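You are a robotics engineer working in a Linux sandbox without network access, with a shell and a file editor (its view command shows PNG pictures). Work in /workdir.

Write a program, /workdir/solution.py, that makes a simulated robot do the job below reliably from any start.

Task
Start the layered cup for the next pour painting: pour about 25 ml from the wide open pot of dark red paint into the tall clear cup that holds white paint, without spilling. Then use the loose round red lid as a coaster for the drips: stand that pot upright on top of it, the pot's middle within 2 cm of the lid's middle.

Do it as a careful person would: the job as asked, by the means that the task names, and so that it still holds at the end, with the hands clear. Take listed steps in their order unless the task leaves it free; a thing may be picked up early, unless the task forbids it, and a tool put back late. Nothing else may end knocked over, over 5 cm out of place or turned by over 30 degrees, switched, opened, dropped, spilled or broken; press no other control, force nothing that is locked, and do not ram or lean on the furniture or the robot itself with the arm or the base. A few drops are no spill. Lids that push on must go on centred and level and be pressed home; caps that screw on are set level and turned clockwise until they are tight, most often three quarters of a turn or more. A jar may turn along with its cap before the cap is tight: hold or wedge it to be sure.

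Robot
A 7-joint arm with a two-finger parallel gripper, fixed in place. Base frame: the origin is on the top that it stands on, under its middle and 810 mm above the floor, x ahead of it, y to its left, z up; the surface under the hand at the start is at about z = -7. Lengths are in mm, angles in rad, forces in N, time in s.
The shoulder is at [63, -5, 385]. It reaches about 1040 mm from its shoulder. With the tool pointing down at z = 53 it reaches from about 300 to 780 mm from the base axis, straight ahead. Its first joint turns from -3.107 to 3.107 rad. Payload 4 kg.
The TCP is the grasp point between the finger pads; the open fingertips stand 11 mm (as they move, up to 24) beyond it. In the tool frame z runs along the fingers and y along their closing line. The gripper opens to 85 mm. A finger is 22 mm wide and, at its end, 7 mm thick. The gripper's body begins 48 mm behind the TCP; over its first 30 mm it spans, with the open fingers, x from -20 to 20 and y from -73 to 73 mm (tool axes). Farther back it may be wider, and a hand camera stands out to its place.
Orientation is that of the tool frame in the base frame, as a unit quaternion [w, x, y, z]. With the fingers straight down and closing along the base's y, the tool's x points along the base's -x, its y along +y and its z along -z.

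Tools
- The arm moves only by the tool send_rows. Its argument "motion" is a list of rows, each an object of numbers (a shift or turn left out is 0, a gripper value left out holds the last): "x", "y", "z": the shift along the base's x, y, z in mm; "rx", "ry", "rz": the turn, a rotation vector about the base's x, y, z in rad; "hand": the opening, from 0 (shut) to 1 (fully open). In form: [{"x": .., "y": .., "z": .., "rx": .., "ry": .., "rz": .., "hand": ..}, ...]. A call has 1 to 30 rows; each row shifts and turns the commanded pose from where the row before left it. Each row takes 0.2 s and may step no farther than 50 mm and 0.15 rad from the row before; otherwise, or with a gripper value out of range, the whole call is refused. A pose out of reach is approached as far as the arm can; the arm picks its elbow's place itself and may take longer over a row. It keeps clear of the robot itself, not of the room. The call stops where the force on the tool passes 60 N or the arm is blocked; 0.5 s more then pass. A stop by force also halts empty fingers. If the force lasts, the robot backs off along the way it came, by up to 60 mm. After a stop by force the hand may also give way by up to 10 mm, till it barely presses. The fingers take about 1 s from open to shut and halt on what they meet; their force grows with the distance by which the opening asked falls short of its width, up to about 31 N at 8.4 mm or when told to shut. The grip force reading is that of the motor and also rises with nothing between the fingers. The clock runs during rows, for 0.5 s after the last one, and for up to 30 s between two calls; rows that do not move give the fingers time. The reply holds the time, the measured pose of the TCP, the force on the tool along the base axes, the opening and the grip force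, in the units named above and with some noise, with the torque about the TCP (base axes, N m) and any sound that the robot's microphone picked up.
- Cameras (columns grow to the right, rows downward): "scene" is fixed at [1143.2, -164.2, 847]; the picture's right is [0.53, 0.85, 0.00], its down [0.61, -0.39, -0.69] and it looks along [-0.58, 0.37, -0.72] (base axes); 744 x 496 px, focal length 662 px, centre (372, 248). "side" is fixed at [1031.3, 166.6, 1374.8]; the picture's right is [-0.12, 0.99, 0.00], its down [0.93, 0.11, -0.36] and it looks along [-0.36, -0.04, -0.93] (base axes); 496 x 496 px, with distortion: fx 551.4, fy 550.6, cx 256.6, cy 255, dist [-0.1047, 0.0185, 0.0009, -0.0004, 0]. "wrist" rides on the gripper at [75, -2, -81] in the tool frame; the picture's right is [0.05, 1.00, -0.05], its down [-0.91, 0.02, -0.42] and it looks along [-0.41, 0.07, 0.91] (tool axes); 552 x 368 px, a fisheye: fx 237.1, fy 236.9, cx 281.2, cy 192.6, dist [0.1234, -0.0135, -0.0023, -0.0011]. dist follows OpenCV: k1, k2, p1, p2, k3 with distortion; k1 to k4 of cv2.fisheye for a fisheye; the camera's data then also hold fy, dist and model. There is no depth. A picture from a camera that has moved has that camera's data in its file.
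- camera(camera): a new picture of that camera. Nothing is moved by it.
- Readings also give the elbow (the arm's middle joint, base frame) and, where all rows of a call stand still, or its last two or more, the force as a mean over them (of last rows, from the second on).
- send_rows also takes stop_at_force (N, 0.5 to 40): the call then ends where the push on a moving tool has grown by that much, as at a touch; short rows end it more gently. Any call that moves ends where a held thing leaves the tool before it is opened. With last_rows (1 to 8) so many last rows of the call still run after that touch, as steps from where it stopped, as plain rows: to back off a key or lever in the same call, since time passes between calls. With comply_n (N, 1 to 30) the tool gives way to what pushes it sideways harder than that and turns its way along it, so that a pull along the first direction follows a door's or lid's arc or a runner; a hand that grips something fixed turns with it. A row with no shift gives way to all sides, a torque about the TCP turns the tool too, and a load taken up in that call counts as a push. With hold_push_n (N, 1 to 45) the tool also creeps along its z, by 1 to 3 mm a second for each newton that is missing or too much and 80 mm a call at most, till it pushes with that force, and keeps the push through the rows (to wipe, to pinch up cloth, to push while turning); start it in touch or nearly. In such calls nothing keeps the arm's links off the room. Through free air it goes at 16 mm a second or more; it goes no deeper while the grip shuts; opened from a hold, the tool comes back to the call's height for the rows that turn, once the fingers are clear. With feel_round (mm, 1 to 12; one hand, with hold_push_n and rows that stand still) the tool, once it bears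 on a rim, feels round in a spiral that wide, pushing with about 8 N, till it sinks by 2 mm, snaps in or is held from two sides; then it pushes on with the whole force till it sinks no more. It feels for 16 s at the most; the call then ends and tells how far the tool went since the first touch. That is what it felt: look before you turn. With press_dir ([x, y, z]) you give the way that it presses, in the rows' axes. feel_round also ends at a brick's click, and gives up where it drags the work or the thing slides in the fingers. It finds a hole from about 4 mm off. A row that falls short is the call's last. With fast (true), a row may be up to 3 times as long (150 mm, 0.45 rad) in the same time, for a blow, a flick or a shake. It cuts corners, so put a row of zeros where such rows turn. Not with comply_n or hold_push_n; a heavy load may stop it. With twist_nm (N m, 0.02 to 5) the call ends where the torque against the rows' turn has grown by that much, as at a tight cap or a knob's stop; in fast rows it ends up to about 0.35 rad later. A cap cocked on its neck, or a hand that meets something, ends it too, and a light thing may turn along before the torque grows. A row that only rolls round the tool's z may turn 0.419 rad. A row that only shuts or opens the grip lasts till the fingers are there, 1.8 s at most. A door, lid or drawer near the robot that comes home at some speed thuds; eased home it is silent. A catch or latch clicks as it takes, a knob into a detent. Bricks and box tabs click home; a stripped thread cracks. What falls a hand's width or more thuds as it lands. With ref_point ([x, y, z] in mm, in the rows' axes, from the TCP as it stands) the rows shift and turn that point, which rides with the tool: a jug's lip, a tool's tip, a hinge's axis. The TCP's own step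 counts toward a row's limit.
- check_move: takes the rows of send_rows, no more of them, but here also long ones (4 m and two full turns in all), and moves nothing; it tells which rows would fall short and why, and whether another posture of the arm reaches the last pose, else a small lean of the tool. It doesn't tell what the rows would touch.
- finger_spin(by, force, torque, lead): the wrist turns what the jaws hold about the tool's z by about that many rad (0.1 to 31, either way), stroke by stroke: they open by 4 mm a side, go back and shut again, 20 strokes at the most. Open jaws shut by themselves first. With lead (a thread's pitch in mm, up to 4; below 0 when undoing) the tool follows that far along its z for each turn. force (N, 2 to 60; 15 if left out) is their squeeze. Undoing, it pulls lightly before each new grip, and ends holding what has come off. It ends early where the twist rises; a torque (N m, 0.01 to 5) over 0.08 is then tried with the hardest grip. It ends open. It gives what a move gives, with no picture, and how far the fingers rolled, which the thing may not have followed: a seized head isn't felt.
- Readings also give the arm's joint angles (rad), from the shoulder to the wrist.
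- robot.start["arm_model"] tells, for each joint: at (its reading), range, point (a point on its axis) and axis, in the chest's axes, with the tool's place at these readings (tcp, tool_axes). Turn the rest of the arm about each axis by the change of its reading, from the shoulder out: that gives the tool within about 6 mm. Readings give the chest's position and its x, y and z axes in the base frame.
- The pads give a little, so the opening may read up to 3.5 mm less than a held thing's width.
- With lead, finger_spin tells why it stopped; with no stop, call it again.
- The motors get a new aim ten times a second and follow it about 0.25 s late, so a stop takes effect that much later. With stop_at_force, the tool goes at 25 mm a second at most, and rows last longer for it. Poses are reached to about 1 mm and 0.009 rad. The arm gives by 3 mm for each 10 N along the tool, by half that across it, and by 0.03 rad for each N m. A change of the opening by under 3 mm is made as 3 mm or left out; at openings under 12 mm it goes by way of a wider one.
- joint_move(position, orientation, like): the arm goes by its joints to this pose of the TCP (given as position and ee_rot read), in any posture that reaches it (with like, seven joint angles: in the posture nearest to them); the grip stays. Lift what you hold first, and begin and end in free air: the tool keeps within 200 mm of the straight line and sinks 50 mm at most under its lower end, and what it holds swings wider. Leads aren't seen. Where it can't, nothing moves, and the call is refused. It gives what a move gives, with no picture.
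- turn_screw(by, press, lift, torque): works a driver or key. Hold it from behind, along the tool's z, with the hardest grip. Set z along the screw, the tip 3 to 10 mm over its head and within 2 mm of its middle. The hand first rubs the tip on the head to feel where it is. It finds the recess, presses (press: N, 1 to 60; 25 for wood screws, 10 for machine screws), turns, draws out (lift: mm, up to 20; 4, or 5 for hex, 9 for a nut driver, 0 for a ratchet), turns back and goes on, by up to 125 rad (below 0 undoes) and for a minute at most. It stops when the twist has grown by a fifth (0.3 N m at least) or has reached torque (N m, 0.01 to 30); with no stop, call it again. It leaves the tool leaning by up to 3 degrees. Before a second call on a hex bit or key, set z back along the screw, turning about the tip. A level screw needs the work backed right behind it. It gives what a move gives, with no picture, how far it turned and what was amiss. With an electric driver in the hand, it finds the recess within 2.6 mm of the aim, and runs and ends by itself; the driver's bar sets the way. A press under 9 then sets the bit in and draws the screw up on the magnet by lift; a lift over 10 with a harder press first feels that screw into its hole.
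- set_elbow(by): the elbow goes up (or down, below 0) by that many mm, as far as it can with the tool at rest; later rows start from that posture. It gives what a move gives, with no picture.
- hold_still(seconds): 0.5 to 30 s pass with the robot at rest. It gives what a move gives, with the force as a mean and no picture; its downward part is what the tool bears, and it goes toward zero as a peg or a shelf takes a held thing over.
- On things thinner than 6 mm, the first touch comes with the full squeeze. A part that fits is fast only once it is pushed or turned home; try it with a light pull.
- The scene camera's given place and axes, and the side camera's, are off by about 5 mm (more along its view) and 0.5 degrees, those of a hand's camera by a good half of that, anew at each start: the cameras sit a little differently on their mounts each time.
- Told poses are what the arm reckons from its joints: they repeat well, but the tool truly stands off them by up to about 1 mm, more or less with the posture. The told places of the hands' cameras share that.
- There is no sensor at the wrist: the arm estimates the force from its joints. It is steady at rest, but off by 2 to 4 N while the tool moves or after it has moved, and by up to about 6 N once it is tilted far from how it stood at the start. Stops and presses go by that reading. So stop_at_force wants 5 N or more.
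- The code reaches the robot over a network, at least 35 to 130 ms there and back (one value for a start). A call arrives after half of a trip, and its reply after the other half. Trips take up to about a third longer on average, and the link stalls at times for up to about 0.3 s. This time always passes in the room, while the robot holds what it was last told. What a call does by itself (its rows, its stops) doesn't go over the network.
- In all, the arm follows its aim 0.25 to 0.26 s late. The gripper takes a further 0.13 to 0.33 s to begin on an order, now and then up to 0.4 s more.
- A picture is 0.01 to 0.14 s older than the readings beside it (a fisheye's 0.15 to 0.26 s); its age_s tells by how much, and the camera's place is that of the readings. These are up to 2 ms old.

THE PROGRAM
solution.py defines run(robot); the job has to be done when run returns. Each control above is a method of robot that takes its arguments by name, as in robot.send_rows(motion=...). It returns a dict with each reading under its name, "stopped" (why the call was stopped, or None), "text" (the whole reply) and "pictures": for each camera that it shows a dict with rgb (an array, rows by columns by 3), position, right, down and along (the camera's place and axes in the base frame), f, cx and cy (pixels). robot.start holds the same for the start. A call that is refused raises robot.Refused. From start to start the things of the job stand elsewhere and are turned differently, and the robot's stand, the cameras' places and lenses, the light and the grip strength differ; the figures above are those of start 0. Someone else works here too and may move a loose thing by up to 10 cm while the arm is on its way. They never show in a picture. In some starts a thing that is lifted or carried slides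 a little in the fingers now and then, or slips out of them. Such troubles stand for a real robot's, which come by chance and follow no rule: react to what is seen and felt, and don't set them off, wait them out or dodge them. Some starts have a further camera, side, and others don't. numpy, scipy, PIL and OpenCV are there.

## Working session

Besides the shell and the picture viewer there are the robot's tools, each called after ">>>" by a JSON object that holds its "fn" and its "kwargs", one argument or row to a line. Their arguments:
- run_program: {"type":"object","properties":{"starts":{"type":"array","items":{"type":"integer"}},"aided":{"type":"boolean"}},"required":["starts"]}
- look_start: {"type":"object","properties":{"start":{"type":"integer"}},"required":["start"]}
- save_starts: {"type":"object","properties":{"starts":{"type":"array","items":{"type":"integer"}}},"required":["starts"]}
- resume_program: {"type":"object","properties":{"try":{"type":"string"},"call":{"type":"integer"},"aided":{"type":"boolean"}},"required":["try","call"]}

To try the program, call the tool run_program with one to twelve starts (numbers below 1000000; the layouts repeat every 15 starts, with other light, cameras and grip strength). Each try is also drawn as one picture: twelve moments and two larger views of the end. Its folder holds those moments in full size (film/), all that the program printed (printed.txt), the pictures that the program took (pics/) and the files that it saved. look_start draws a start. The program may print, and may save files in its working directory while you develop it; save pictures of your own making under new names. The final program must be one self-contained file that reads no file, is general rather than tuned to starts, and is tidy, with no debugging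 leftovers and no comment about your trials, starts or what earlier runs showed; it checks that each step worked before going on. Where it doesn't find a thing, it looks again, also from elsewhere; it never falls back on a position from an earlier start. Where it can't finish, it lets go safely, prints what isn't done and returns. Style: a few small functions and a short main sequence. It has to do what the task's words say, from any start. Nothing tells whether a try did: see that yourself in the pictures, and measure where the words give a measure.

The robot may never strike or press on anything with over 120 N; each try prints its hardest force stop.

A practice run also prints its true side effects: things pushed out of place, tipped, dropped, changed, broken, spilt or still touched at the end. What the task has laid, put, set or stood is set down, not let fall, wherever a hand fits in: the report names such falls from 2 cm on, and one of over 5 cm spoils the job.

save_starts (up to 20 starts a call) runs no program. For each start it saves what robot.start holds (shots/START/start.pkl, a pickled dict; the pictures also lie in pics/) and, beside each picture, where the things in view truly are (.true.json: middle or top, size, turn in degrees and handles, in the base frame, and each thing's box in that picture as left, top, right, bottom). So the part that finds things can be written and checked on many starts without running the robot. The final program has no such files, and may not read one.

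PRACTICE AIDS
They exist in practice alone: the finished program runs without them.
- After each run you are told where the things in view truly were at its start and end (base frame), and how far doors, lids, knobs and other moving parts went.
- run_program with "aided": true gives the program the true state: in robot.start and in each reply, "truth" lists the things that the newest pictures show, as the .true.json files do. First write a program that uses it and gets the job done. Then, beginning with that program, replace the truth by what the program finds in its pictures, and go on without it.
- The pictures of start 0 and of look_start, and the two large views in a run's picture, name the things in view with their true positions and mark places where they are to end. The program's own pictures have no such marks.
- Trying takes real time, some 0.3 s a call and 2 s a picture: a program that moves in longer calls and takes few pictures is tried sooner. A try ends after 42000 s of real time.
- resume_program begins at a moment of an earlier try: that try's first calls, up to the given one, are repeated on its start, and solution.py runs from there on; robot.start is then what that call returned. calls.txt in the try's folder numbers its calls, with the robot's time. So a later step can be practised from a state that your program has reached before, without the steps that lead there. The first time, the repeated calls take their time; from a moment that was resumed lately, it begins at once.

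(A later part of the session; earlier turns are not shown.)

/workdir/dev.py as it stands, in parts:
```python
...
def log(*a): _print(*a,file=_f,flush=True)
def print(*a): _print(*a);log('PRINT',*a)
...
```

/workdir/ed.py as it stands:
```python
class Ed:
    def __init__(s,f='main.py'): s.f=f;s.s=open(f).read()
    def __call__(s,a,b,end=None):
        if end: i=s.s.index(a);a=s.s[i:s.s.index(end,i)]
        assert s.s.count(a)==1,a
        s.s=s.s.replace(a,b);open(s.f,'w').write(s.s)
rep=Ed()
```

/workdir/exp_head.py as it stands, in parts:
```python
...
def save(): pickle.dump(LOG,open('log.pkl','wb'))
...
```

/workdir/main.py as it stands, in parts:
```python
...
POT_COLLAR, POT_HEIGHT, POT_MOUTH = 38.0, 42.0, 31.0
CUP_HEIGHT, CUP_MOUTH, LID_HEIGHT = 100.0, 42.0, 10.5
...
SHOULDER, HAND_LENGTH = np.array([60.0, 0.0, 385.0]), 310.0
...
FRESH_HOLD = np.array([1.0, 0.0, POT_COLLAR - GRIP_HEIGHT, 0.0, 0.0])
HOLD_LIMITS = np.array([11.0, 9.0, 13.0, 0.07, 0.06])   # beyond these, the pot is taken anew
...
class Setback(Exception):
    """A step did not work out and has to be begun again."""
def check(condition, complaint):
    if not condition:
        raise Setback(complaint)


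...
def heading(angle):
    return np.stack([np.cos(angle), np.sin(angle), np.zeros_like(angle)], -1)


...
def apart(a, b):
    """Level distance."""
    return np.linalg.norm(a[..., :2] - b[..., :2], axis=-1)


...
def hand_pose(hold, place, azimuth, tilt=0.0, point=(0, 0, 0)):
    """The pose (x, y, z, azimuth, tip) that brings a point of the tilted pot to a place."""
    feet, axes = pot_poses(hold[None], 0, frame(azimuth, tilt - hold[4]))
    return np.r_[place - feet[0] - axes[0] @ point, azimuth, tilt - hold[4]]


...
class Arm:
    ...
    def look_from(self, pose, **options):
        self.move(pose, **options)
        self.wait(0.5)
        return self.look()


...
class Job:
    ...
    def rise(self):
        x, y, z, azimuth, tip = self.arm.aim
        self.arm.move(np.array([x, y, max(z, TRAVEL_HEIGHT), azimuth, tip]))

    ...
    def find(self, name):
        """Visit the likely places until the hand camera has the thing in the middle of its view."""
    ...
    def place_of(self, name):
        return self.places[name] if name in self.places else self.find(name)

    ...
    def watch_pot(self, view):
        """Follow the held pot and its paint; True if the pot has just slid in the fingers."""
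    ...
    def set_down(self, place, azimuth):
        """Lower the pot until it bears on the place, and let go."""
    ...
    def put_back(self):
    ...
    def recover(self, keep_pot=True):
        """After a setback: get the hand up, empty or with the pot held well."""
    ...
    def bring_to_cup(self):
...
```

```bash
cd /workdir && ls runs | tail -12; cat runs/018*49*/log.txt | cut -c1-170 | head -60
```

```text
017_start33
017_start34
017_start5
017_start6
017_start9
018_start41
018_start49
018_start500094
018_start500097
018_start500099
018_start54
018_start55
plan [620. 488.  -6.] 30
  move [626.56 368.4  226.     1.24   0.  ] err [ 0.   1.3 -0.8] [0.532, 0.829, 0.178, 1.295, -0.627, 0.81, 1.203] 85.1 6.3  
  move [541.42 397.6  226.     1.24   0.  ] err [-0.4  0.5  0.1] [0.644, 0.707, 0.141, 1.552, -0.635, 0.637, 1.159] 85.1 9.2  
  identify [627.77 486.79   0.83   0.99] 0.84
found lid [627.77 486.79   0.83]
plan [180. 200.  -6.] 105
  move [299.1  212.74 226.     2.86   0.  ] err [-1.   0.8 -0.3] [0.269, 0.531, -0.248, 1.946, -0.218, 0.998, 2.508] 85.1 14.4  
  move [274.34 126.21 226.     2.86   0.  ] err [-1.   1.3 -0.4] [0.077, 0.443, -0.232, 2.117, -0.175, 0.96, 2.683] 85.1 17.2  
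  identify [177.82 208.29  -0.44   1.  ] 0.81
found cup [177.82 208.29  -0.44]
SLID-belief lid [ 69.15 -47.79   0.  ]
plan [384. 304.  -6.] 75
  move [476.08 227.4  226.     2.06   0.  ] err [-1.3  0.6 -1. ] [0.185, 0.663, -0.073, 1.648, -0.452, 0.997, 2.1] 85.1 21.4  
  move [396.74 184.91 226.     2.06   0.  ] err [-1.   1.  -0.3] [0.106, 0.517, -0.093, 1.95, -0.489, 0.874, 2.231] 85.1 24.2  
  identify [384.28 310.44  -0.73   1.  ] 0.84
found pot [384.28 310.44  -0.73]
SLID-belief pot [ 80.23 -37.23   0.  ]
plan [464.51 273.21  -0.73] 30
  move [464.08 272.31 156.27   1.12   0.  ] err [-0.8  1.4  0. ] [0.302, 0.648, -0.162, 2.073, -1.108, 0.201, 1.775] 85.1 28.3  
PRINT Setback: the pot is not where it was
  move [464.08 272.31 205.     1.12   0.  ] err [-0.7  1.2 -0.1] [0.452, 0.52, 0.044, 2.047, -0.927, 0.375, 1.545] 85.1 33.1  
plan [464.51 273.21  -0.73] 60
  move [517.21 165.65 231.27   1.64   0.  ] err [-0.   0.2 -0.4] [0.115, 0.607, 0.061, 1.731, -0.614, 0.902, 1.991] 85.1 35.5  
  move [427.44 159.32 231.27   1.64   0.  ] err [-0.7  1.   0.2] [0.101, 0.456, 0.031, 2.037, -0.675, 0.766, 2.093] 85.1 38.3  
  identify [384.84 311.01  -2.5    1.  ] 0.8
plan [384.84 311.01  -2.5 ] 60
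  move [454.94 213.89 229.5    1.81   0.  ] err [-0.7  1.5 -1.1] [0.204, 0.557, -0.002, 1.847, -0.592, 0.846, 2.028] 85.1 41.1  
  move [367.53 192.5  229.5    1.81   0.  ] err [-1.   0.9  0.2] [0.168, 0.408, -0.035, 2.14, -0.661, 0.723, 2.143] 85.1 44.0  
  identify [384.84 310.18   0.09   0.99] 0.84
found pot [384.84 310.18   0.09]
plan [384.84 310.18   0.09] 60
  move [385.07 309.21 157.09   1.81   0.  ] err [-1.3  1.6 -0.2] [0.391, 0.663, -0.122, 2.011, -0.791, 0.492, 2.037] 85.1 47.5  
confirmed pot [384.75 309.48  -1.38] 0.84
  move [384.99 308.51  75.62   1.81   0.  ] err [-0.6  0.7 -0. ] [0.274, 0.888, -0.286, 2.018, -0.899, 0.258, 2.239] 85.1 50.5  
confirmed pot [384.71 308.86  -1.36] 0.84
  move [384.95 307.89  25.64   1.81   0.  ] err [-0.8  1.2 -0.1] [0.194, 1.047, -0.398, 1.993, -0.894, 0.11, 2.311] 85.1 54.8  
confirmed pot [384.96 308.89  -1.57] 0.81
watch 13 pick_up 56.5 [-0.49 -0.66 10.63] [-0. -0.]  True [27.9]
  move [384.2  309.21  60.8    1.81   0.  ] err [-0.7  0.9  0.3] [0.253, 0.932, -0.319, 2.014, -0.915, 0.213, 2.272] 63.3 58.2  
watch 14 pick_up 59.2 [-0.32 -0.39 10.64] [-0.  0.]  True [28.7]
  move [384.51 309.11 230.79   1.81  -0.  ] err [-1.1  1.2  0.7] [0.466, 0.494, -0.014, 1.962, -0.675, 0.695, 1.862] 63.3 62.6  
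watch 15 pick_up 63.6 [-0.96 -0.62 10.64] [ 0. -0.]  True [28.3]
SLID-belief cup [-26.32 -25.16   0.  ]
plan [151.5  183.13  -0.44] None
PRINT Setback: the cup is out of reach
  move [384.51 309.11 230.79   1.81  -0.  ] err [-0.9  1.1  0.5] [0.466, 0.494, -0.014, 1.962, -0.675, 0.695, 1.862] 63.3 66.0  
plan [151.5  183.13  -0.44] None
PRINT Setback: the cup is out of reach
  move [384.51 309.11 230.79   1.81  -0.  ] err [-0.9  1.1  0.5] [0.466, 0.494, -0.014, 1.962, -0.675, 0.695, 1.862] 63.3 68.1  
plan [151.5  183.13  -0.44] None
PRINT Setback: the cup is out of reach
  move [384.51 309.11 230.79   1.81  -0.  ] err [-0.9  1.1  0.5] [0.466, 0.494, -0.014, 1.962, -0.675, 0.695, 1.862] 63.3 70.3  
plan [151.5  183.13  -0.44] None
PRINT Setback: the cup is out of reach
  move [384.51 309.11 230.79   1.81  -0.  ] err [-0.9  1.1  0.5] [0.466, 0.494, -0.014, 1.962, -0.675, 0.695, 1.862] 63.3 72.5  
plan [151.5  183.13  -0.44] None
PRINT Setback: the cup is out of reach
  move [384.51 309.11 230.79   1.81  -0.  ] err [-0.9  1.1  0.5] [0.466, 0.494, -0.014, 1.962, -0.675, 0.695, 1.862] 63.3 74.7  
plan [151.5  183.13  -0.44] None
PRINT Setback: the cup is out of reach
```

```bash
cd /workdir && cp main.py main_v3.py && grep -E 'watch|PRINT|TIP' runs/018_start55/log.txt | cut -c1-150 | head -20; cat > t61.py <<'E'
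import pickle,numpy as np,sys
from PIL import Image
L=pickle.load(open(sys.argv[1]+'/log.pkl','rb'))
idx=[i for i,e in enumerate(L) if e.get('depth') is not None][:8]
ims=[np.array(Image.fromarray(L[i]['pic']['rgb'][170:368,150:410]).resize((390,297))) for i in idx]
print(idx,[round(L[i]['depth'],1) for i in idx])
while len(ims)<8: ims.append(ims[0]*0)
Image.fromarray(np.vstack([np.hstack(ims[:4]),np.hstack(ims[4:])])).save('v61.png')
E
python3 t61.py runs/018_start55
```

```text
watch 8 pick_up 33.1 [0.89 4.98 9.89] [-0.  0.]  True [28.6]
watch 9 pick_up 35.8 [1.24 4.83 9.76] [-0.  0.]  True [28.7]
PRINT Setback: stopped in row 6: the held thing left the tool; the commanded pose is now the measured one
watch 14 pick_up 60.0 [ 1.63  4.9  10.43] [-0.  0.]  True [24.3]
watch 15 pick_up 62.7 [ 1.92  4.53 10.43] [-0. -0.]  True [24.4]
watch 16 pick_up 67.0 [1.52 4.77 9.95] [-0. -0.]  True [28.2]
watch 17 bring_to_cup 70.6 [ 3.41  4.43 10.89] [-0.7   0.04] SLID True [27.7]
watch 18 bring_to_cup 74.2 [ 3.45  4.11 10.99] [-0.8   0.31]  True [27.9]
TIP 48.2 goal 17.5 [24.3 24.4 28.2 27.7 27.9]
watch 19 tip 79.3 [ 3.14  4.52 10.23] [-0.8   0.31]  True [27.9]
watch 20 tip 80.5 [ 3.18  4.53 10.32] [-0.8   0.31]  True [27.9]
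watch 21 tip 81.6 [ 3.18  4.53 10.33] [-0.8   0.31]  True [27.9]
watch 22 tip 82.8 [ 3.18  4.53 10.33] [-0.8   0.31]  True [27.9]
watch 23 tip 83.9 [ 3.17  4.53 10.36] [-0.8   0.31]  True [27.9]
watch 24 tip 90.5 [ 3.    4.35 10.96] [-0.71  0.04]  True [18.1]
watch 25 tip 93.9 [ 3.45  4.33 11.3 ] [-0.79  0.31]  True [17.4]
watch 26 tip 96.5 [ 3.25  4.37 11.24] [-0.87  0.59]  True [17.5]
watch 27 tip 98.8 [ 3.1   4.45 11.09] [-0.79  0.64]  True [17.4]
TIPPED True [17.4 17.5 17.4] missing -0.2
PRINT Poured about 25 of 25 ml.
[8, 9, 14, 15, 16, 17, 18, 19] [np.float64(28.6), np.float64(28.7), np.float64(24.3), np.float64(24.4), np.float64(28.2), np.float64(27.7), np.float64(27.9), np.float64(27.9)]
```

View /workdir/v61.png

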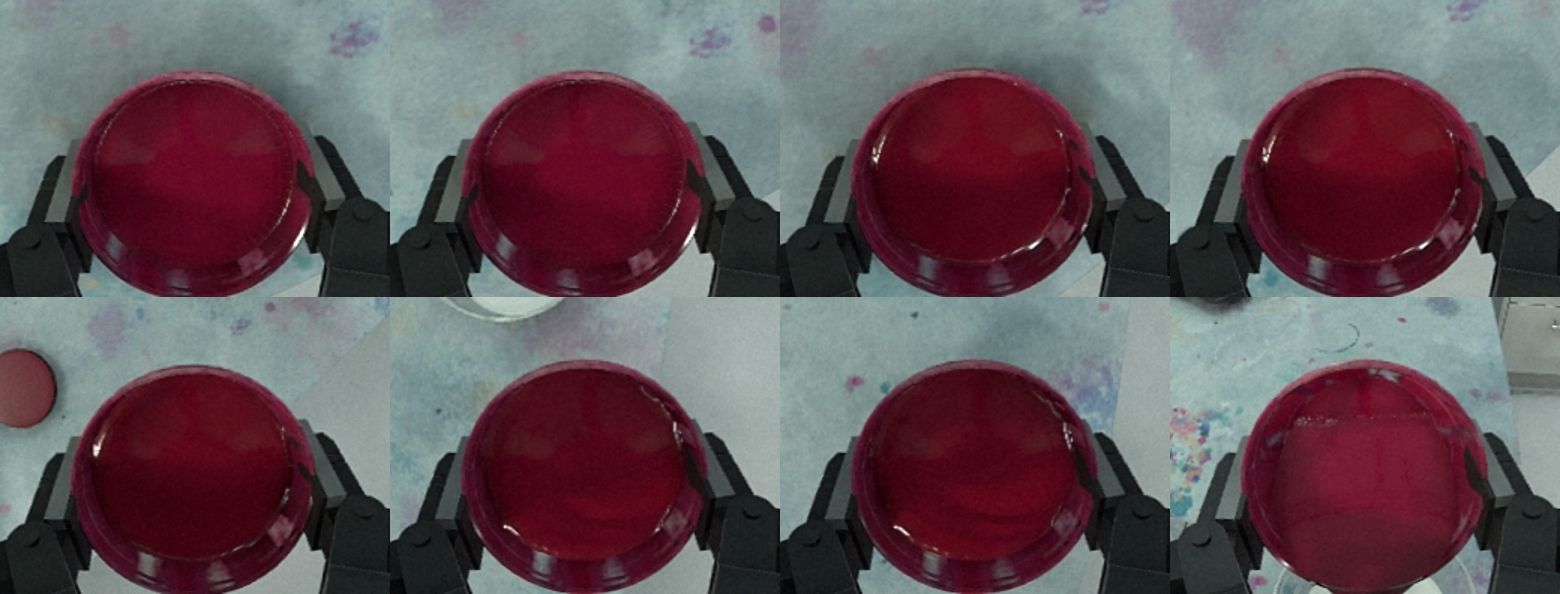

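```bash
cd /workdir && cat > e1.py <<'E'
from ed import rep
rep('''        self.extra_tilt, self.flowed_out = 0.0, False

    def plan(''','''        self.tip_sense = 1           # the pot tips away from the hand (1) or toward it (-1)
        self.extra_tilt, self.flowed_out = 0.0, False

    def plan(''')
rep('''        self.holding, self.leans, self.depths = True, [], []
''','''        self.holding, self.leans = True, []
''')
rep('''    def put_back(self):''','''    def put_back(self):
        def way(azimuth):
            return [self.over(place, azimuth, height) for height in (150, 0)]

        place, azimuth = self.places["pot"], self.arm.aim[3]
        if apart(self.arm.position, place) > 30:
            self.rise()
            azimuth = self.plan(place, way)
            check(azimuth is not None, "the pot's place is out of reach")
            self.watch_pot(self.arm.look_from(way(azimuth)[0]))
        self.set_down(place, azimuth)
        self.depths = []

''',end='    def recover(')
rep('''        """The pose with the pot's lip over the cup.
''','''        """The pose with the pot's lip over the cup. The farthest cups need a little tilt."""
        cup, table, sense = self.places["cup"], self.places["pot"][2], self.tip_sense
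        azimuth = self.arm.aim[3] if azimuth is None else azimuth
        tilt = max(tilt, np.interp(apart(cup, SHOULDER) - back, [800, 940], [0, 0.42]))
        lip = cup + (8 * sense - back) * heading(azimuth)
        lip[2] = table + CUP_HEIGHT + 28 + POT_HEIGHT * np.cos(tilt)
        return hand_pose(self.hold, lip, azimuth, sense * tilt, (sense * POT_MOUTH, 0, POT_HEIGHT))

''',end='    def bring_to_cup(')
rep('''        azimuth = self.plan(self.place_of("cup"), way)
        check(azimuth is not None, "the cup is out of reach")
''','''        cup = self.place_of("cup")
        self.tip_sense = 1 if apart(cup, SHOULDER) < 560 else -1
        azimuth = self.plan(cup, way)
        if azimuth is None:
            self.tip_sense *= -1
            azimuth = self.plan_for("cup", way)
''')
rep('''    def over(self, place, azimuth, height''','''    def plan_for(self, name, poses_for):
        """As plan. A thing that seems out of reach is forgotten, to be looked for again."""
        azimuth = self.plan(self.places[name], poses_for)
        if azimuth is None:
            del self.places[name]
            raise Setback(f"the {name} is out of reach")
        return azimuth

    def over(self, place, azimuth, height''')
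rep('''        azimuth = self.plan(lid, way)
        check(azimuth is not None, "the lid is out of reach")
''','''        azimuth = self.plan_for("lid", way)
''')
rep('''        arm, pot = self.arm, self.find("pot")
        azimuth = self.plan(pot, lambda azimuth: [self.over(pot, azimuth, h) for h in (130, 0)])
        check(azimuth is not None, "the pot is out of reach")
''','''        def way(azimuth):
            return [self.over(pot, azimuth, height) for height in (130, 0)]

        arm, pot = self.arm, self.find("pot")
        azimuth = self.plan_for("pot", way)
''')
rep('''        self.hold, self.held_well = hold, fit > 0.4 and (abs(hold - FRESH_HOLD) < HOLD_LIMITS).all()
''','''        self.hold = hold
        self.held_well = fit > 0.4 and (abs(hold - FRESH_HOLD) < HOLD_LIMITS).all()
''')
E
python3 e1.py && awk 'length>100{print FILENAME": "FNR": "length}' main.py; python3 -m pyflakes main.py 2>&1 | head
cat > dev3.py <<'E'

_plan3=Job.plan
def plan(s,p,f):
    if s.holding and s.tip_sense==1 and p is s.places.get('cup'): return None
    return _plan3(s,p,f)
Job.plan=plan
E
cat main.py dev.py dev3.py > solution.py; python3 - <<'E'
import json,glob,numpy as np
for s in range(15):
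    for f in glob.glob(f'/workdir/shots/{s}/**/*scene.true.json',recursive=True):
        t=json.load(open(f))
        t=t if isinstance(t,list) else t.get('things',t)
        if s==0: print([x.get('name') for x in t])
        break
E
```

```text
python3.13: No module named pyflakes
['crimson paint pot', 'white paint cup', 'crimson paint lid', 'blower switch', 'battery pack', 'mini blower', 'wet painted panel']
```

>>> {"fn": "run_program", "kwargs": {
  "starts": [49],
  "aided": true
}}

```text
start 49: the program ran to its end; ended at 96 s after 80 calls; force stops 0; side effects: none; picture: runs/019_start49/film.png
truly, at the start (base frame, mm): crimson paint pot middle [385.0, 308.0, 19.0], turned -13.0 degrees; white paint cup middle [181.0, 207.0, 47.0], turned -135.0 degrees; crimson paint lid middle [627.0, 486.0, 3.0], turned 172.0 degrees
truly, at the end (base frame, mm): crimson paint pot middle [628.0, 487.0, 29.0], turned -84.0 degrees; white paint cup middle [181.0, 207.0, 47.0], turned -135.0 degrees; crimson paint lid middle [627.0, 486.0, 3.0], turned 172.0 degrees; battery pack middle [732.0, 382.0, 30.0], turned -107.0 degrees; blower impeller middle [771.0, 362.0, 56.0], turned to -0.0 degrees (shut 0.0, open 360.0); mini blower middle [758.0, 334.0, 31.0], turned -107.0 degrees; blower switch middle [807.0, 346.0, 55.0], turned to 8.0 degrees (shut 8.0, open -8.0); wet painted panel middle [881.0, 207.0, 14.0], turned -153.0 degrees; thin white paint pot middle [510.0, 6.0, 23.0], turned -10.0 degrees; thin white paint lid middle [511.0, 7.0, 3.0], turned -15.0 degrees
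truly, parts that move: blower impeller turns from 0 (shut) to 360 (open) degrees: -0 at the start, -0 to -0 on the way, -0 at the end; blower switch turns from 8 (shut) to -8 (open) degrees: 8 at the start, 8 to 8 on the way, 8 at the end; kitchen scale tare button slides from 0 (shut) to 2 (open) mm: -0 at the start, -0 to -0 on the way, -0 at the end
Poured about 24 of 25 ml.
The pot stands on the lid, 2 mm from its middle.
```

View /workdir/runs/019_start49/film.png

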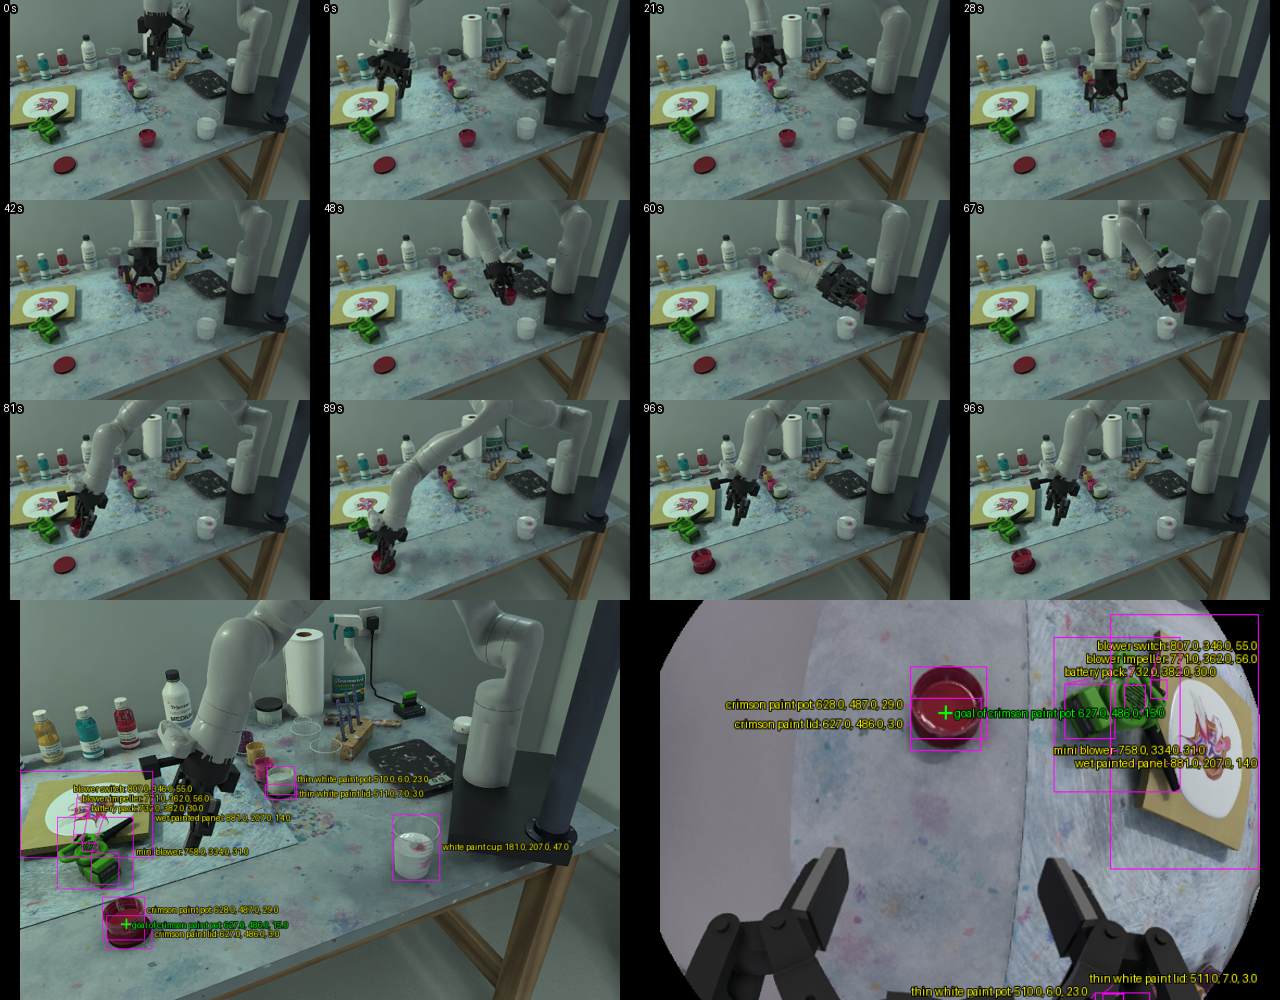

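```bash
cd /workdir && sed -n '18,70p' runs/019_start49/log.txt | cut -c1-170
```

```text
confirmed pot [384.78 309.29  -1.45] 0.84
  move [385.02 308.32  75.55   1.81   0.  ] err [-1.2  1.  -0.4] [0.241, 0.899, -0.328, 2.014, -0.81, 0.241, 2.162] 85.1 30.6  
confirmed pot [384.58 308.98  -1.17] 0.85
  move [384.81 308.01  25.83   1.81   0.  ] err [-0.9  1.2 -1.1] [0.176, 1.056, -0.417, 1.99, -0.791, 0.103, 2.218] 85.1 34.7  
confirmed pot [384.39 308.69  -1.44] 0.81
watch 8 pick_up 36.4 [-0.52 -0.42 11.67] [-0.  0.]  True [27.9]
  move [383.86 309.1   59.9    1.81  -0.  ] err [-1.6  0.9 -0.6] [0.227, 0.946, -0.353, 2.012, -0.841, 0.197, 2.211] 63.3 38.1  
watch 9 pick_up 39.1 [-0.26 -0.44 11.81] [ 0. -0.]  True [28.]
  move [383.9  308.84 229.75   1.81   0.  ] err [-1.   1.8 -1.6] [0.41, 0.506, -0.087, 1.962, -0.644, 0.672, 1.84] 62.9 42.4  
watch 10 pick_up 43.4 [-1.82 -0.6  10.81] [ 0.9  -0.05] SLID True [27.5]
plan [177.93 208.11  -0.57] 105
  move [260.23 186.08 153.75   2.89   0.  ] err [-1.5  1.2 -1.3] [0.265, 0.644, -0.237, 2.142, -0.227, 0.71, 2.611] 62.9 46.6  
confirmed cup [178.94 207.8   -0.34] 0.87
watch 11 bring_to_cup 47.7 [-1.55 -0.5  10.61] [ 0.72 -0.17]  True [27.1]
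  move [155.07 213.42 153.95   2.89   0.  ] err [-1.3  1.6 -1.9] [0.419, 0.599, -0.356, 2.375, -0.374, 0.468, 2.506] 62.9 50.2  
watch 12 bring_to_cup 51.2 [-1.53 -0.41 10.95] [ 0.54 -0.3 ]  True [27.8]
TIP 48.0 goal 17.6 [27.9 28.  27.5 27.1 27.8]
  move [154.77 213.61 168.79   2.89  -0.83] err [-0.7  1.4 -1.8] [0.045, 1.187, -0.429, 1.93, -0.316, 1.175, 2.728] 62.9 54.6  
watch 13 tip 55.6 [-1.66 -0.18 10.82] [ 0.54 -0.3 ]  True [27.8]
watch 14 tip 56.8 [-1.51 -0.19 10.79] [ 0.54 -0.3 ]  True [27.8]
watch 15 tip 57.9 [-1.48 -0.17 10.61] [ 0.54 -0.3 ]  True [27.8]
watch 16 tip 59.0 [-1.57 -0.2  10.61] [ 0.54 -0.3 ]  True [27.8]
watch 17 tip 60.2 [-1.58 -0.19 10.71] [ 0.54 -0.3 ]  True [27.8]
  move [152.33 214.46 162.24   2.89  -0.29] err [-1.3  0.8 -1.3] [0.178, 0.787, -0.454, 2.232, -0.325, 0.716, 2.599] 62.9 62.2  
watch 18 tip 66.8 [-1.6  -0.7  10.62] [ 0.52 -0.17]  True [16.5]
  move [154.97 213.25 153.94   2.89   0.  ] err [-1.2  1.2 -0.8] [0.394, 0.6, -0.389, 2.375, -0.333, 0.463, 2.457] 62.9 68.5  
watch 19 tip 69.5 [-1.45 -0.29 10.66] [ 0.5  -0.05]  True [18.]
  move [155.2  213.62 153.9    2.89   0.  ] err [-1.4  1.  -1.1] [0.391, 0.602, -0.389, 2.375, -0.333, 0.463, 2.459] 62.9 70.8  
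watch 20 tip 71.8 [-1.51 -0.2  10.48] [0.52 0.28]  True [18.]
  move [155.1  213.74 154.09   2.89  -0.  ] err [-1.3  0.9 -1.3] [0.391, 0.602, -0.389, 2.375, -0.333, 0.463, 2.459] 62.9 73.1  
watch 21 tip 74.2 [-1.5  -0.19 10.45] [0.5  0.51]  True [18.]
TIPPED True [18. 18. 18.] missing 1.0
PRINT Poured about 24 of 25 ml.
  move [155.1  213.74 205.     2.89  -0.  ] err [-0.8  0.6 -1.6] [0.36, 0.44, -0.41, 2.328, -0.323, 0.674, 2.409] 62.9 75.9  
plan [627.75 486.73   0.29] 0
  move [568.32 435.6  147.86   0.71  -0.01] err [-0.5  1.6 -2.8] [0.983, 0.911, 0.475, 1.536, -0.925, 0.438, 0.738] 62.5 81.2  
confirmed lid [627.55 485.49  -0.08] 0.85
watch 22 stand_on_lid 82.3 [-1.92 -0.5  10.38] [0.52 0.23]  True [17.5]
  move [628.94 486.88  60.04   0.71  -0.  ] err [-0.2  1.  -2.9] [0.932, 1.201, 0.487, 1.171, -0.906, 0.506, 0.606] 62.5 85.2  
  move [628.94 486.88  24.04   0.71  -0.  ] err [ 0.6  1.1 11.6] [0.918, 1.237, 0.461, 1.155, -0.909, 0.476, 0.614] 62.9 88.6 stopped in row 14: the force on the tool cha
  move [629.5  488.   205.     0.71  -0.01] err [-0.1 -0.1  0.5] [0.983, 0.995, 0.621, 1.14, -0.768, 0.759, 0.459] 85.1 92.5  
  move [535.89 407.98 177.29   0.71   0.  ] err [-1.  -0.4  0.2] [1.004, 0.785, 0.475, 1.677, -0.867, 0.421, 0.731] 85.1 94.7  
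confirmed pot [629.43 486.91   7.79] 0.79
PRINT The pot stands on the lid, 2 mm from its middle.
```

```bash
cd /workdir && cp main.py solution.py && cp main.py main_v4.py && python3 -c "import solution; print('ok')"
```

```text
ok
```

>>> {"fn": "run_program", "kwargs": {
  "starts": [2000,2001,2002,2003,2004,2005,2006,2007,2008,2009,2010,2011]
}}

```text
start 2000: the program ran to its end; ended at 105 s after 80 calls; force stops 0; side effects: none; picture: runs/020_start2000/film.png
truly, at the start (base frame, mm): crimson paint pot middle [618.0, 12.0, 19.0], turned 50.0 degrees; white paint cup middle [334.0, 74.0, 48.0], turned -50.0 degrees; crimson paint lid middle [854.0, -55.0, 4.0], turned -135.0 degrees
truly, at the end (base frame, mm): crimson paint pot middle [855.0, -58.0, 30.0], turned 47.0 degrees; white paint cup middle [334.0, 74.0, 48.0], turned -50.0 degrees; crimson paint lid middle [854.0, -56.0, 4.0], turned -135.0 degrees; battery pack middle [873.0, -215.0, 30.0], turned -86.0 degrees; blower impeller middle [917.0, -220.0, 57.0], turned to -0.0 degrees (shut 0.0, open 360.0); mini blower middle [915.0, -251.0, 32.0], turned -86.0 degrees; blower switch middle [956.0, -222.0, 55.0], turned to 8.0 degrees (shut 8.0, open -8.0); wet painted panel middle [880.0, -395.0, 15.0], turned 167.0 degrees; thin white paint pot middle [443.0, -330.0, 24.0], turned -53.0 degrees; thin white paint lid middle [443.0, -330.0, 4.0], turned -53.0 degrees
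truly, parts that move: blower impeller turns from 0 (shut) to 360 (open) degrees: -0 at the start, -0 to -0 on the way, -0 at the end; blower switch turns from 8 (shut) to -8 (open) degrees: 8 at the start, 8 to 8 on the way, 8 at the end
Poured about 25 of 25 ml.
The pot stands on the lid, 4 mm from its middle.

start 2001: the program ran to its end; ended at 100 s after 80 calls; force stops 0; side effects: none; picture: runs/020_start2001/film.png
truly, at the start (base frame, mm): crimson paint pot middle [693.0, -100.0, 14.0], turned 75.0 degrees; white paint cup middle [818.0, -96.0, 43.0], turned 0.0 degrees; crimson paint lid middle [385.0, 42.0, -2.0], turned -58.0 degrees
truly, at the end (base frame, mm): crimson paint pot middle [384.0, 42.0, 25.0], turned -164.0 degrees; white paint cup middle [818.0, -96.0, 43.0], turned 0.0 degrees; crimson paint lid middle [385.0, 42.0, -2.0], turned -58.0 degrees; battery pack middle [365.0, 229.0, 25.0], turned 42.0 degrees; blower impeller middle [342.0, 267.0, 51.0], turned to -0.0 degrees (shut 0.0, open 360.0); mini blower middle [367.0, 284.0, 26.0], turned 42.0 degrees; blower switch middle [319.0, 299.0, 50.0], turned to 8.0 degrees (shut 8.0, open -8.0)
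truly, parts that move: blower impeller turns from 0 (shut) to 360 (open) degrees: -0 at the start, -0 to -0 on the way, -0 at the end; blower switch turns from 8 (shut) to -8 (open) degrees: 8 at the start, 8 to 8 on the way, 8 at the end; kitchen scale tare button slides from 0 (shut) to 2 (open) mm: -0 at the start, -0 to -0 on the way, -0 at the end
Poured about 24 of 25 ml.
The pot stands on the lid, 2 mm from its middle.

start 2002: the program ran to its end; ended at 128 s after 104 calls; force stops 0; side effects: none; picture: runs/020_start2002/film.png
truly, at the start (base frame, mm): crimson paint pot middle [553.0, -15.0, 19.0], turned -118.0 degrees; white paint cup middle [695.0, 9.0, 48.0], turned 7.0 degrees; crimson paint lid middle [379.0, 71.0, 3.0], turned -21.0 degrees; blower impeller middle [368.0, 224.0, 56.0], turned to -0.0 degrees (shut 0.0, open 360.0); battery pack middle [412.0, 223.0, 30.0], turned 100.0 degrees; blower switch middle [328.0, 221.0, 55.0], turned to 8.0 degrees (shut 8.0, open -8.0); mini blower middle [367.0, 254.0, 31.0], turned 100.0 degrees
truly, at the end (base frame, mm): crimson paint pot middle [378.0, 71.0, 30.0], turned -2.0 degrees; white paint cup middle [695.0, 9.0, 48.0], turned 7.0 degrees; crimson paint lid middle [379.0, 71.0, 3.0], turned -21.0 degrees; blower impeller middle [368.0, 224.0, 56.0], turned to -0.0 degrees (shut 0.0, open 360.0); battery pack middle [412.0, 223.0, 30.0], turned 100.0 degrees; blower switch middle [328.0, 221.0, 55.0], turned to 8.0 degrees (shut 8.0, open -8.0); mini blower middle [367.0, 254.0, 31.0], turned 100.0 degrees
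truly, parts that move: blower impeller turns from 0 (shut) to 360 (open) degrees: -0 at the start, -0 to -0 on the way, -0 at the end; blower switch turns from 8 (shut) to -8 (open) degrees: 8 at the start, 8 to 8 on the way, 8 at the end
Setback: the pot slid in the fingers
Poured about 25 of 25 ml.
The pot stands on the lid, 2 mm from its middle.

start 2003: the program ran to its end; ended at 107 s after 80 calls; force stops 0; side effects: none; picture: runs/020_start2003/film.png
truly, at the start (base frame, mm): crimson paint pot middle [551.0, -90.0, 15.0], turned 102.0 degrees; white paint cup middle [847.0, -24.0, 44.0], turned 153.0 degrees; crimson paint lid middle [365.0, 52.0, -1.0], turned -16.0 degrees
truly, at the end (base frame, mm): crimson paint pot middle [364.0, 54.0, 26.0], turned -139.0 degrees; white paint cup middle [847.0, -24.0, 44.0], turned 153.0 degrees; crimson paint lid middle [365.0, 52.0, -1.0], turned -16.0 degrees; battery pack middle [304.0, 163.0, 26.0], turned 16.0 degrees; blower impeller middle [300.0, 207.0, 52.0], turned to -0.0 degrees (shut 0.0, open 360.0); mini blower middle [330.0, 211.0, 27.0], turned 16.0 degrees; blower switch middle [293.0, 246.0, 51.0], turned to 8.0 degrees (shut 8.0, open -8.0)
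truly, parts that move: blower impeller turns from 0 (shut) to 360 (open) degrees: -0 at the start, -0 to -0 on the way, -0 at the end; blower switch turns from 8 (shut) to -8 (open) degrees: 8 at the start, 8 to 8 on the way, 8 at the end; kitchen scale tare button slides from 0 (shut) to 2 (open) mm: -0 at the start, -0 to -0 on the way, -0 at the end
Poured about 21 of 25 ml.
The pot stands on the lid, 4 mm from its middle.

start 2004: the program ran to its end; ended at 103 s after 77 calls; force stops 0; side effects: none; picture: runs/020_start2004/film.png
truly, at the start (base frame, mm): crimson paint pot middle [486.0, 0.0, 18.0], turned -1.0 degrees; white paint cup middle [685.0, 26.0, 47.0], turned -91.0 degrees; crimson paint lid middle [358.0, 85.0, 2.0], turned 18.0 degrees; blower impeller middle [229.0, 311.0, 55.0], turned to -0.0 degrees (shut 0.0, open 360.0); blower switch middle [218.0, 349.0, 54.0], turned to 8.0 degrees (shut 8.0, open -8.0); mini blower middle [259.0, 318.0, 30.0], turned 22.0 degrees; battery pack middle [237.0, 268.0, 29.0], turned 22.0 degrees; wet painted panel middle [348.0, 459.0, 14.0], turned -25.0 degrees
truly, at the end (base frame, mm): crimson paint pot middle [358.0, 84.0, 29.0], turned 60.0 degrees; white paint cup middle [685.0, 26.0, 47.0], turned -91.0 degrees; crimson paint lid middle [358.0, 85.0, 2.0], turned 18.0 degrees; battery pack middle [237.0, 268.0, 29.0], turned 22.0 degrees; blower impeller middle [229.0, 311.0, 55.0], turned to -0.0 degrees (shut 0.0, open 360.0); mini blower middle [259.0, 318.0, 30.0], turned 22.0 degrees; blower switch middle [218.0, 349.0, 54.0], turned to 8.0 degrees (shut 8.0, open -8.0)
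truly, parts that move: blower impeller turns from 0 (shut) to 360 (open) degrees: -0 at the start, -0 to -0 on the way, -0 at the end; blower switch turns from 8 (shut) to -8 (open) degrees: 8 at the start, 8 to 8 on the way, 8 at the end
Poured about 25 of 25 ml.
The pot stands on the lid, 1 mm from its middle.

start 2005: the program ran to its end; ended at 98 s after 77 calls; force stops 0; side effects: none; picture: runs/020_start2005/film.png
truly, at the start (base frame, mm): crimson paint pot middle [386.0, 278.0, 14.0], turned 35.0 degrees; white paint cup middle [484.0, 429.0, 43.0], turned -127.0 degrees; crimson paint lid middle [229.0, 260.0, -2.0], turned 32.0 degrees
truly, at the end (base frame, mm): crimson paint pot middle [230.0, 260.0, 25.0], turned 97.0 degrees; white paint cup middle [484.0, 429.0, 43.0], turned -127.0 degrees; crimson paint lid middle [229.0, 260.0, -2.0], turned 32.0 degrees; battery pack middle [128.0, 378.0, 25.0], turned 99.0 degrees; blower impeller middle [84.0, 379.0, 51.0], turned to -0.0 degrees (shut 0.0, open 360.0); mini blower middle [83.0, 410.0, 26.0], turned 99.0 degrees; blower switch middle [45.0, 377.0, 50.0], turned to 8.0 degrees (shut 8.0, open -8.0)
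truly, parts that move: blower impeller turns from 0 (shut) to 360 (open) degrees: -0 at the start, -0 to -0 on the way, -0 at the end; blower switch turns from 8 (shut) to -8 (open) degrees: 8 at the start, 8 to 8 on the way, 8 at the end
Poured about 25 of 25 ml.
The pot stands on the lid, 0 mm from its middle.

start 2006: the program ran to its end; ended at 100 s after 79 calls; force stops 0; side effects: none; picture: runs/020_start2006/film.png
truly, at the start (base frame, mm): crimson paint pot middle [639.0, -47.0, 21.0], turned 73.0 degrees; white paint cup middle [891.0, 73.0, 50.0], turned 125.0 degrees; crimson paint lid middle [373.0, 52.0, 5.0], turned 8.0 degrees; blower impeller middle [337.0, 229.0, 58.0], turned to -0.0 degrees (shut 0.0, open 360.0); battery pack middle [380.0, 224.0, 32.0], turned 94.0 degrees; blower switch middle [297.0, 230.0, 57.0], turned to 8.0 degrees (shut 8.0, open -8.0)
truly, at the end (base frame, mm): crimson paint pot middle [372.0, 54.0, 32.0], turned -167.0 degrees; white paint cup middle [891.0, 73.0, 50.0], turned 125.0 degrees; crimson paint lid middle [372.0, 52.0, 5.0], turned 8.0 degrees; battery pack middle [380.0, 224.0, 32.0], turned 94.0 degrees; blower impeller middle [337.0, 229.0, 58.0], turned to -0.0 degrees (shut 0.0, open 360.0); mini blower middle [339.0, 259.0, 33.0], turned 94.0 degrees; blower switch middle [297.0, 230.0, 57.0], turned to 8.0 degrees (shut 8.0, open -8.0)
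truly, parts that move: blower impeller turns from 0 (shut) to 360 (open) degrees: -0 at the start, -0 to -0 on the way, -0 at the end; blower switch turns from 8 (shut) to -8 (open) degrees: 8 at the start, 8 to 8 on the way, 8 at the end; kitchen scale tare button slides from 0 (shut) to 2 (open) mm: -0 at the start, -0 to -0 on the way, -0 at the end
Poured about 22 of 25 ml.
The pot stands on the lid, 3 mm from its middle.

start 2007: the program ran to its end; ended at 105 s after 80 calls; force stops 0; side effects: none; picture: runs/020_start2007/film.png
truly, at the start (base frame, mm): crimson paint pot middle [567.0, -82.0, 14.0], turned -179.0 degrees; white paint cup middle [350.0, 62.0, 43.0], turned 88.0 degrees; crimson paint lid middle [866.0, -27.0, -1.0], turned -153.0 degrees; thin white paint pot middle [470.0, -331.0, 19.0], turned -50.0 degrees; thin white paint lid middle [470.0, -331.0, -1.0], turned -50.0 degrees; magenta paint pot middle [484.0, -396.0, 19.0], turned 114.0 degrees; magenta paint lid middle [484.0, -396.0, -1.0], turned 114.0 degrees; mixing cup middle [294.0, -370.0, 36.0], turned -105.0 degrees; mixing cup middle [373.0, -451.0, 36.0], turned -139.0 degrees; gold paint pot middle [476.0, -475.0, 20.0], turned 100.0 degrees; gold paint lid middle [476.0, -475.0, -1.0], turned 100.0 degrees; stir stick middle [210.0, -441.0, 73.0], turned -176.0 degrees
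truly, at the end (base frame, mm): crimson paint pot middle [863.0, -26.0, 25.0], turned -173.0 degrees; white paint cup middle [350.0, 62.0, 43.0], turned 88.0 degrees; crimson paint lid middle [866.0, -27.0, -1.0], turned -153.0 degrees; battery pack middle [909.0, -197.0, 26.0], turned -75.0 degrees; blower impeller middle [953.0, -194.0, 52.0], turned to -0.0 degrees (shut 0.0, open 360.0); mini blower middle [957.0, -224.0, 27.0], turned -75.0 degrees; blower switch middle [992.0, -187.0, 50.0], turned to 8.0 degrees (shut 8.0, open -8.0); wet painted panel middle [817.0, -415.0, 10.0], turned 126.0 degrees; thin white paint pot middle [470.0, -331.0, 19.0], turned -50.0 degrees; thin white paint lid middle [470.0, -331.0, -1.0], turned -50.0 degrees
truly, parts that move: blower switch turns from 8 (shut) to -8 (open) degrees: 8 at the start, 8 to 8 on the way, 8 at the end; blower impeller turns from 0 (shut) to 360 (open) degrees: -0 at the start, -0 to -0 on the way, -0 at the end; kitchen scale tare button slides from 0 (shut) to 2 (open) mm: -0 at the start, -0 to -0 on the way, -0 at the end
Poured about 24 of 25 ml.
The pot stands on the lid, 2 mm from its middle.

start 2008: the program ran to its end; ended at 98 s after 79 calls; force stops 0; side effects: none; picture: runs/020_start2008/film.png
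truly, at the start (base frame, mm): crimson paint pot middle [612.0, -107.0, 16.0], turned -112.0 degrees; white paint cup middle [752.0, 52.0, 45.0], turned 36.0 degrees; crimson paint lid middle [357.0, 33.0, 1.0], turned 13.0 degrees; blower switch middle [287.0, 258.0, 52.0], turned to 8.0 degrees (shut 8.0, open -8.0); battery pack middle [335.0, 190.0, 27.0], turned 43.0 degrees; mini blower middle [336.0, 245.0, 29.0], turned 43.0 degrees; wet painted panel middle [289.0, 385.0, 12.0], turned -4.0 degrees
truly, at the end (base frame, mm): crimson paint pot middle [355.0, 34.0, 27.0], turned 10.0 degrees; white paint cup middle [752.0, 52.0, 45.0], turned 36.0 degrees; crimson paint lid middle [356.0, 33.0, 1.0], turned 13.0 degrees; battery pack middle [335.0, 190.0, 27.0], turned 43.0 degrees; blower impeller middle [311.0, 227.0, 54.0], turned to -0.0 degrees (shut 0.0, open 360.0); mini blower middle [336.0, 245.0, 29.0], turned 43.0 degrees; blower switch middle [287.0, 258.0, 52.0], turned to 8.0 degrees (shut 8.0, open -8.0)
truly, parts that move: blower switch turns from 8 (shut) to -8 (open) degrees: 8 at the start, 8 to 8 on the way, 8 at the end; blower impeller turns from 0 (shut) to 360 (open) degrees: -0 at the start, -0 to -0 on the way, -0 at the end; kitchen scale tare button slides from 0 (shut) to 2 (open) mm: -0 at the start, -0 to -0 on the way, -0 at the end
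Poured about 24 of 25 ml.
The pot stands on the lid, 4 mm from its middle.

start 2009: the program ran to its end; ended at 95 s after 77 calls; force stops 0; side effects: none; picture: runs/020_start2009/film.png
truly, at the start (base frame, mm): crimson paint pot middle [403.0, 391.0, 13.0], turned -44.0 degrees; white paint cup middle [307.0, 415.0, 42.0], turned 145.0 degrees; crimson paint lid middle [553.0, 551.0, -2.0], turned -167.0 degrees
truly, at the end (base frame, mm): crimson paint pot middle [553.0, 552.0, 24.0], turned -134.0 degrees; white paint cup middle [307.0, 415.0, 42.0], turned 145.0 degrees; crimson paint lid middle [553.0, 551.0, -3.0], turned -167.0 degrees; battery pack middle [713.0, 444.0, 24.0], turned -23.0 degrees; blower impeller middle [737.0, 481.0, 50.0], turned to -0.0 degrees (shut 0.0, open 360.0); mini blower middle [764.0, 465.0, 26.0], turned -23.0 degrees; blower switch middle [757.0, 515.0, 49.0], turned to 8.0 degrees (shut 8.0, open -8.0); wet painted panel middle [797.0, 310.0, 9.0], turned -166.0 degrees; thin white paint pot middle [513.0, 72.0, 18.0], turned -1.0 degrees; thin white paint lid middle [513.0, 72.0, -3.0], turned -1.0 degrees
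truly, parts that move: blower impeller turns from 0 (shut) to 360 (open) degrees: -0 at the start, -0 to -0 on the way, -0 at the end; blower switch turns from 8 (shut) to -8 (open) degrees: 8 at the start, 8 to 8 on the way, 8 at the end; kitchen scale tare button slides from 0 (shut) to 2 (open) mm: -0 at the start, -0 to -0 on the way, -0 at the end
Poured about 25 of 25 ml.
The pot stands on the lid, 3 mm from its middle.

start 2010: the program ran to its end; ended at 138 s after 102 calls; force stops 0; side effects: none; picture: runs/020_start2010/film.png
truly, at the start (base frame, mm): crimson paint pot middle [709.0, -26.0, 11.0], turned -7.0 degrees; white paint cup middle [903.0, 204.0, 40.0], turned 23.0 degrees; crimson paint lid middle [370.0, 92.0, -4.0], turned -20.0 degrees
truly, at the end (base frame, mm): crimson paint pot middle [370.0, 93.0, 22.0], turned 117.0 degrees; white paint cup middle [903.0, 204.0, 40.0], turned 23.0 degrees; crimson paint lid middle [368.0, 91.0, -4.0], turned -20.0 degrees; battery pack middle [321.0, 232.0, 22.0], turned 21.0 degrees; blower impeller middle [313.0, 275.0, 49.0], turned to -0.0 degrees (shut 0.0, open 360.0); mini blower middle [343.0, 282.0, 24.0], turned 21.0 degrees; blower switch middle [303.0, 313.0, 47.0], turned to 8.0 degrees (shut 8.0, open -8.0)
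truly, parts that move: blower impeller turns from 0 (shut) to 360 (open) degrees: -0 at the start, -0 to -0 on the way, -0 at the end; blower switch turns from 8 (shut) to -8 (open) degrees: 8 at the start, 8 to 8 on the way, 8 at the end; kitchen scale tare button slides from 0 (shut) to 2 (open) mm: -0 at the start, -0 to -0 on the way, -0 at the end
Setback: stopped in row 7: the held thing left the tool; the commanded pose is now the measured one
Poured about 22 of 25 ml.
The pot stands on the lid, 3 mm from its middle.

start 2011: the program ran to its end; ended at 105 s after 77 calls; force stops 0; side effects: none; picture: runs/020_start2011/film.png
truly, at the start (base frame, mm): crimson paint pot middle [447.0, -288.0, 15.0], turned -37.0 degrees; white paint cup middle [689.0, -480.0, 44.0], turned -62.0 degrees; crimson paint lid middle [279.0, -197.0, -1.0], turned 11.0 degrees; wet painted panel middle [491.0, 57.0, 11.0], turned -62.0 degrees; blower switch middle [345.0, 22.0, 51.0], turned to 8.0 degrees (shut 8.0, open -8.0); blower impeller middle [331.0, -15.0, 52.0], turned to -0.0 degrees (shut 0.0, open 360.0); mini blower middle [360.0, -27.0, 28.0], turned -14.0 degrees; bottle cap middle [706.0, 318.0, 122.0], turned -17.0 degrees; bottle cap middle [787.0, 267.0, 122.0], turned -59.0 degrees; battery pack middle [313.0, -55.0, 26.0], turned -14.0 degrees; bottle cap middle [895.0, 179.0, 171.0], turned -31.0 degrees; bottle cap middle [647.0, 397.0, 122.0], turned -31.0 degrees; teal paint bottle middle [706.0, 318.0, 60.0], turned -17.0 degrees; crimson paint bottle middle [787.0, 267.0, 60.0], turned -59.0 degrees; magenta paint pot middle [793.0, -144.0, 20.0], turned -105.0 degrees
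truly, at the end (base frame, mm): crimson paint pot middle [277.0, -200.0, 26.0], turned 106.0 degrees; white paint cup middle [689.0, -480.0, 44.0], turned -62.0 degrees; crimson paint lid middle [278.0, -197.0, -1.0], turned 11.0 degrees; battery pack middle [313.0, -55.0, 26.0], turned -14.0 degrees; blower impeller middle [331.0, -15.0, 52.0], turned to -0.0 degrees (shut 0.0, open 360.0); mini blower middle [360.0, -27.0, 28.0], turned -14.0 degrees; blower switch middle [345.0, 22.0, 51.0], turned to 8.0 degrees (shut 8.0, open -8.0)
truly, parts that move: blower switch turns from 8 (shut) to -8 (open) degrees: 8 at the start, 8 to 8 on the way, 8 at the end; blower impeller turns from 0 (shut) to 360 (open) degrees: -0 at the start, -0 to -0 on the way, -0 at the end; kitchen scale tare button slides from 0 (shut) to 2 (open) mm: -0 at the start, -0 to -0 on the way, -0 at the end
Poured about 25 of 25 ml.
The pot stands on the lid, 2 mm from its middle.
```

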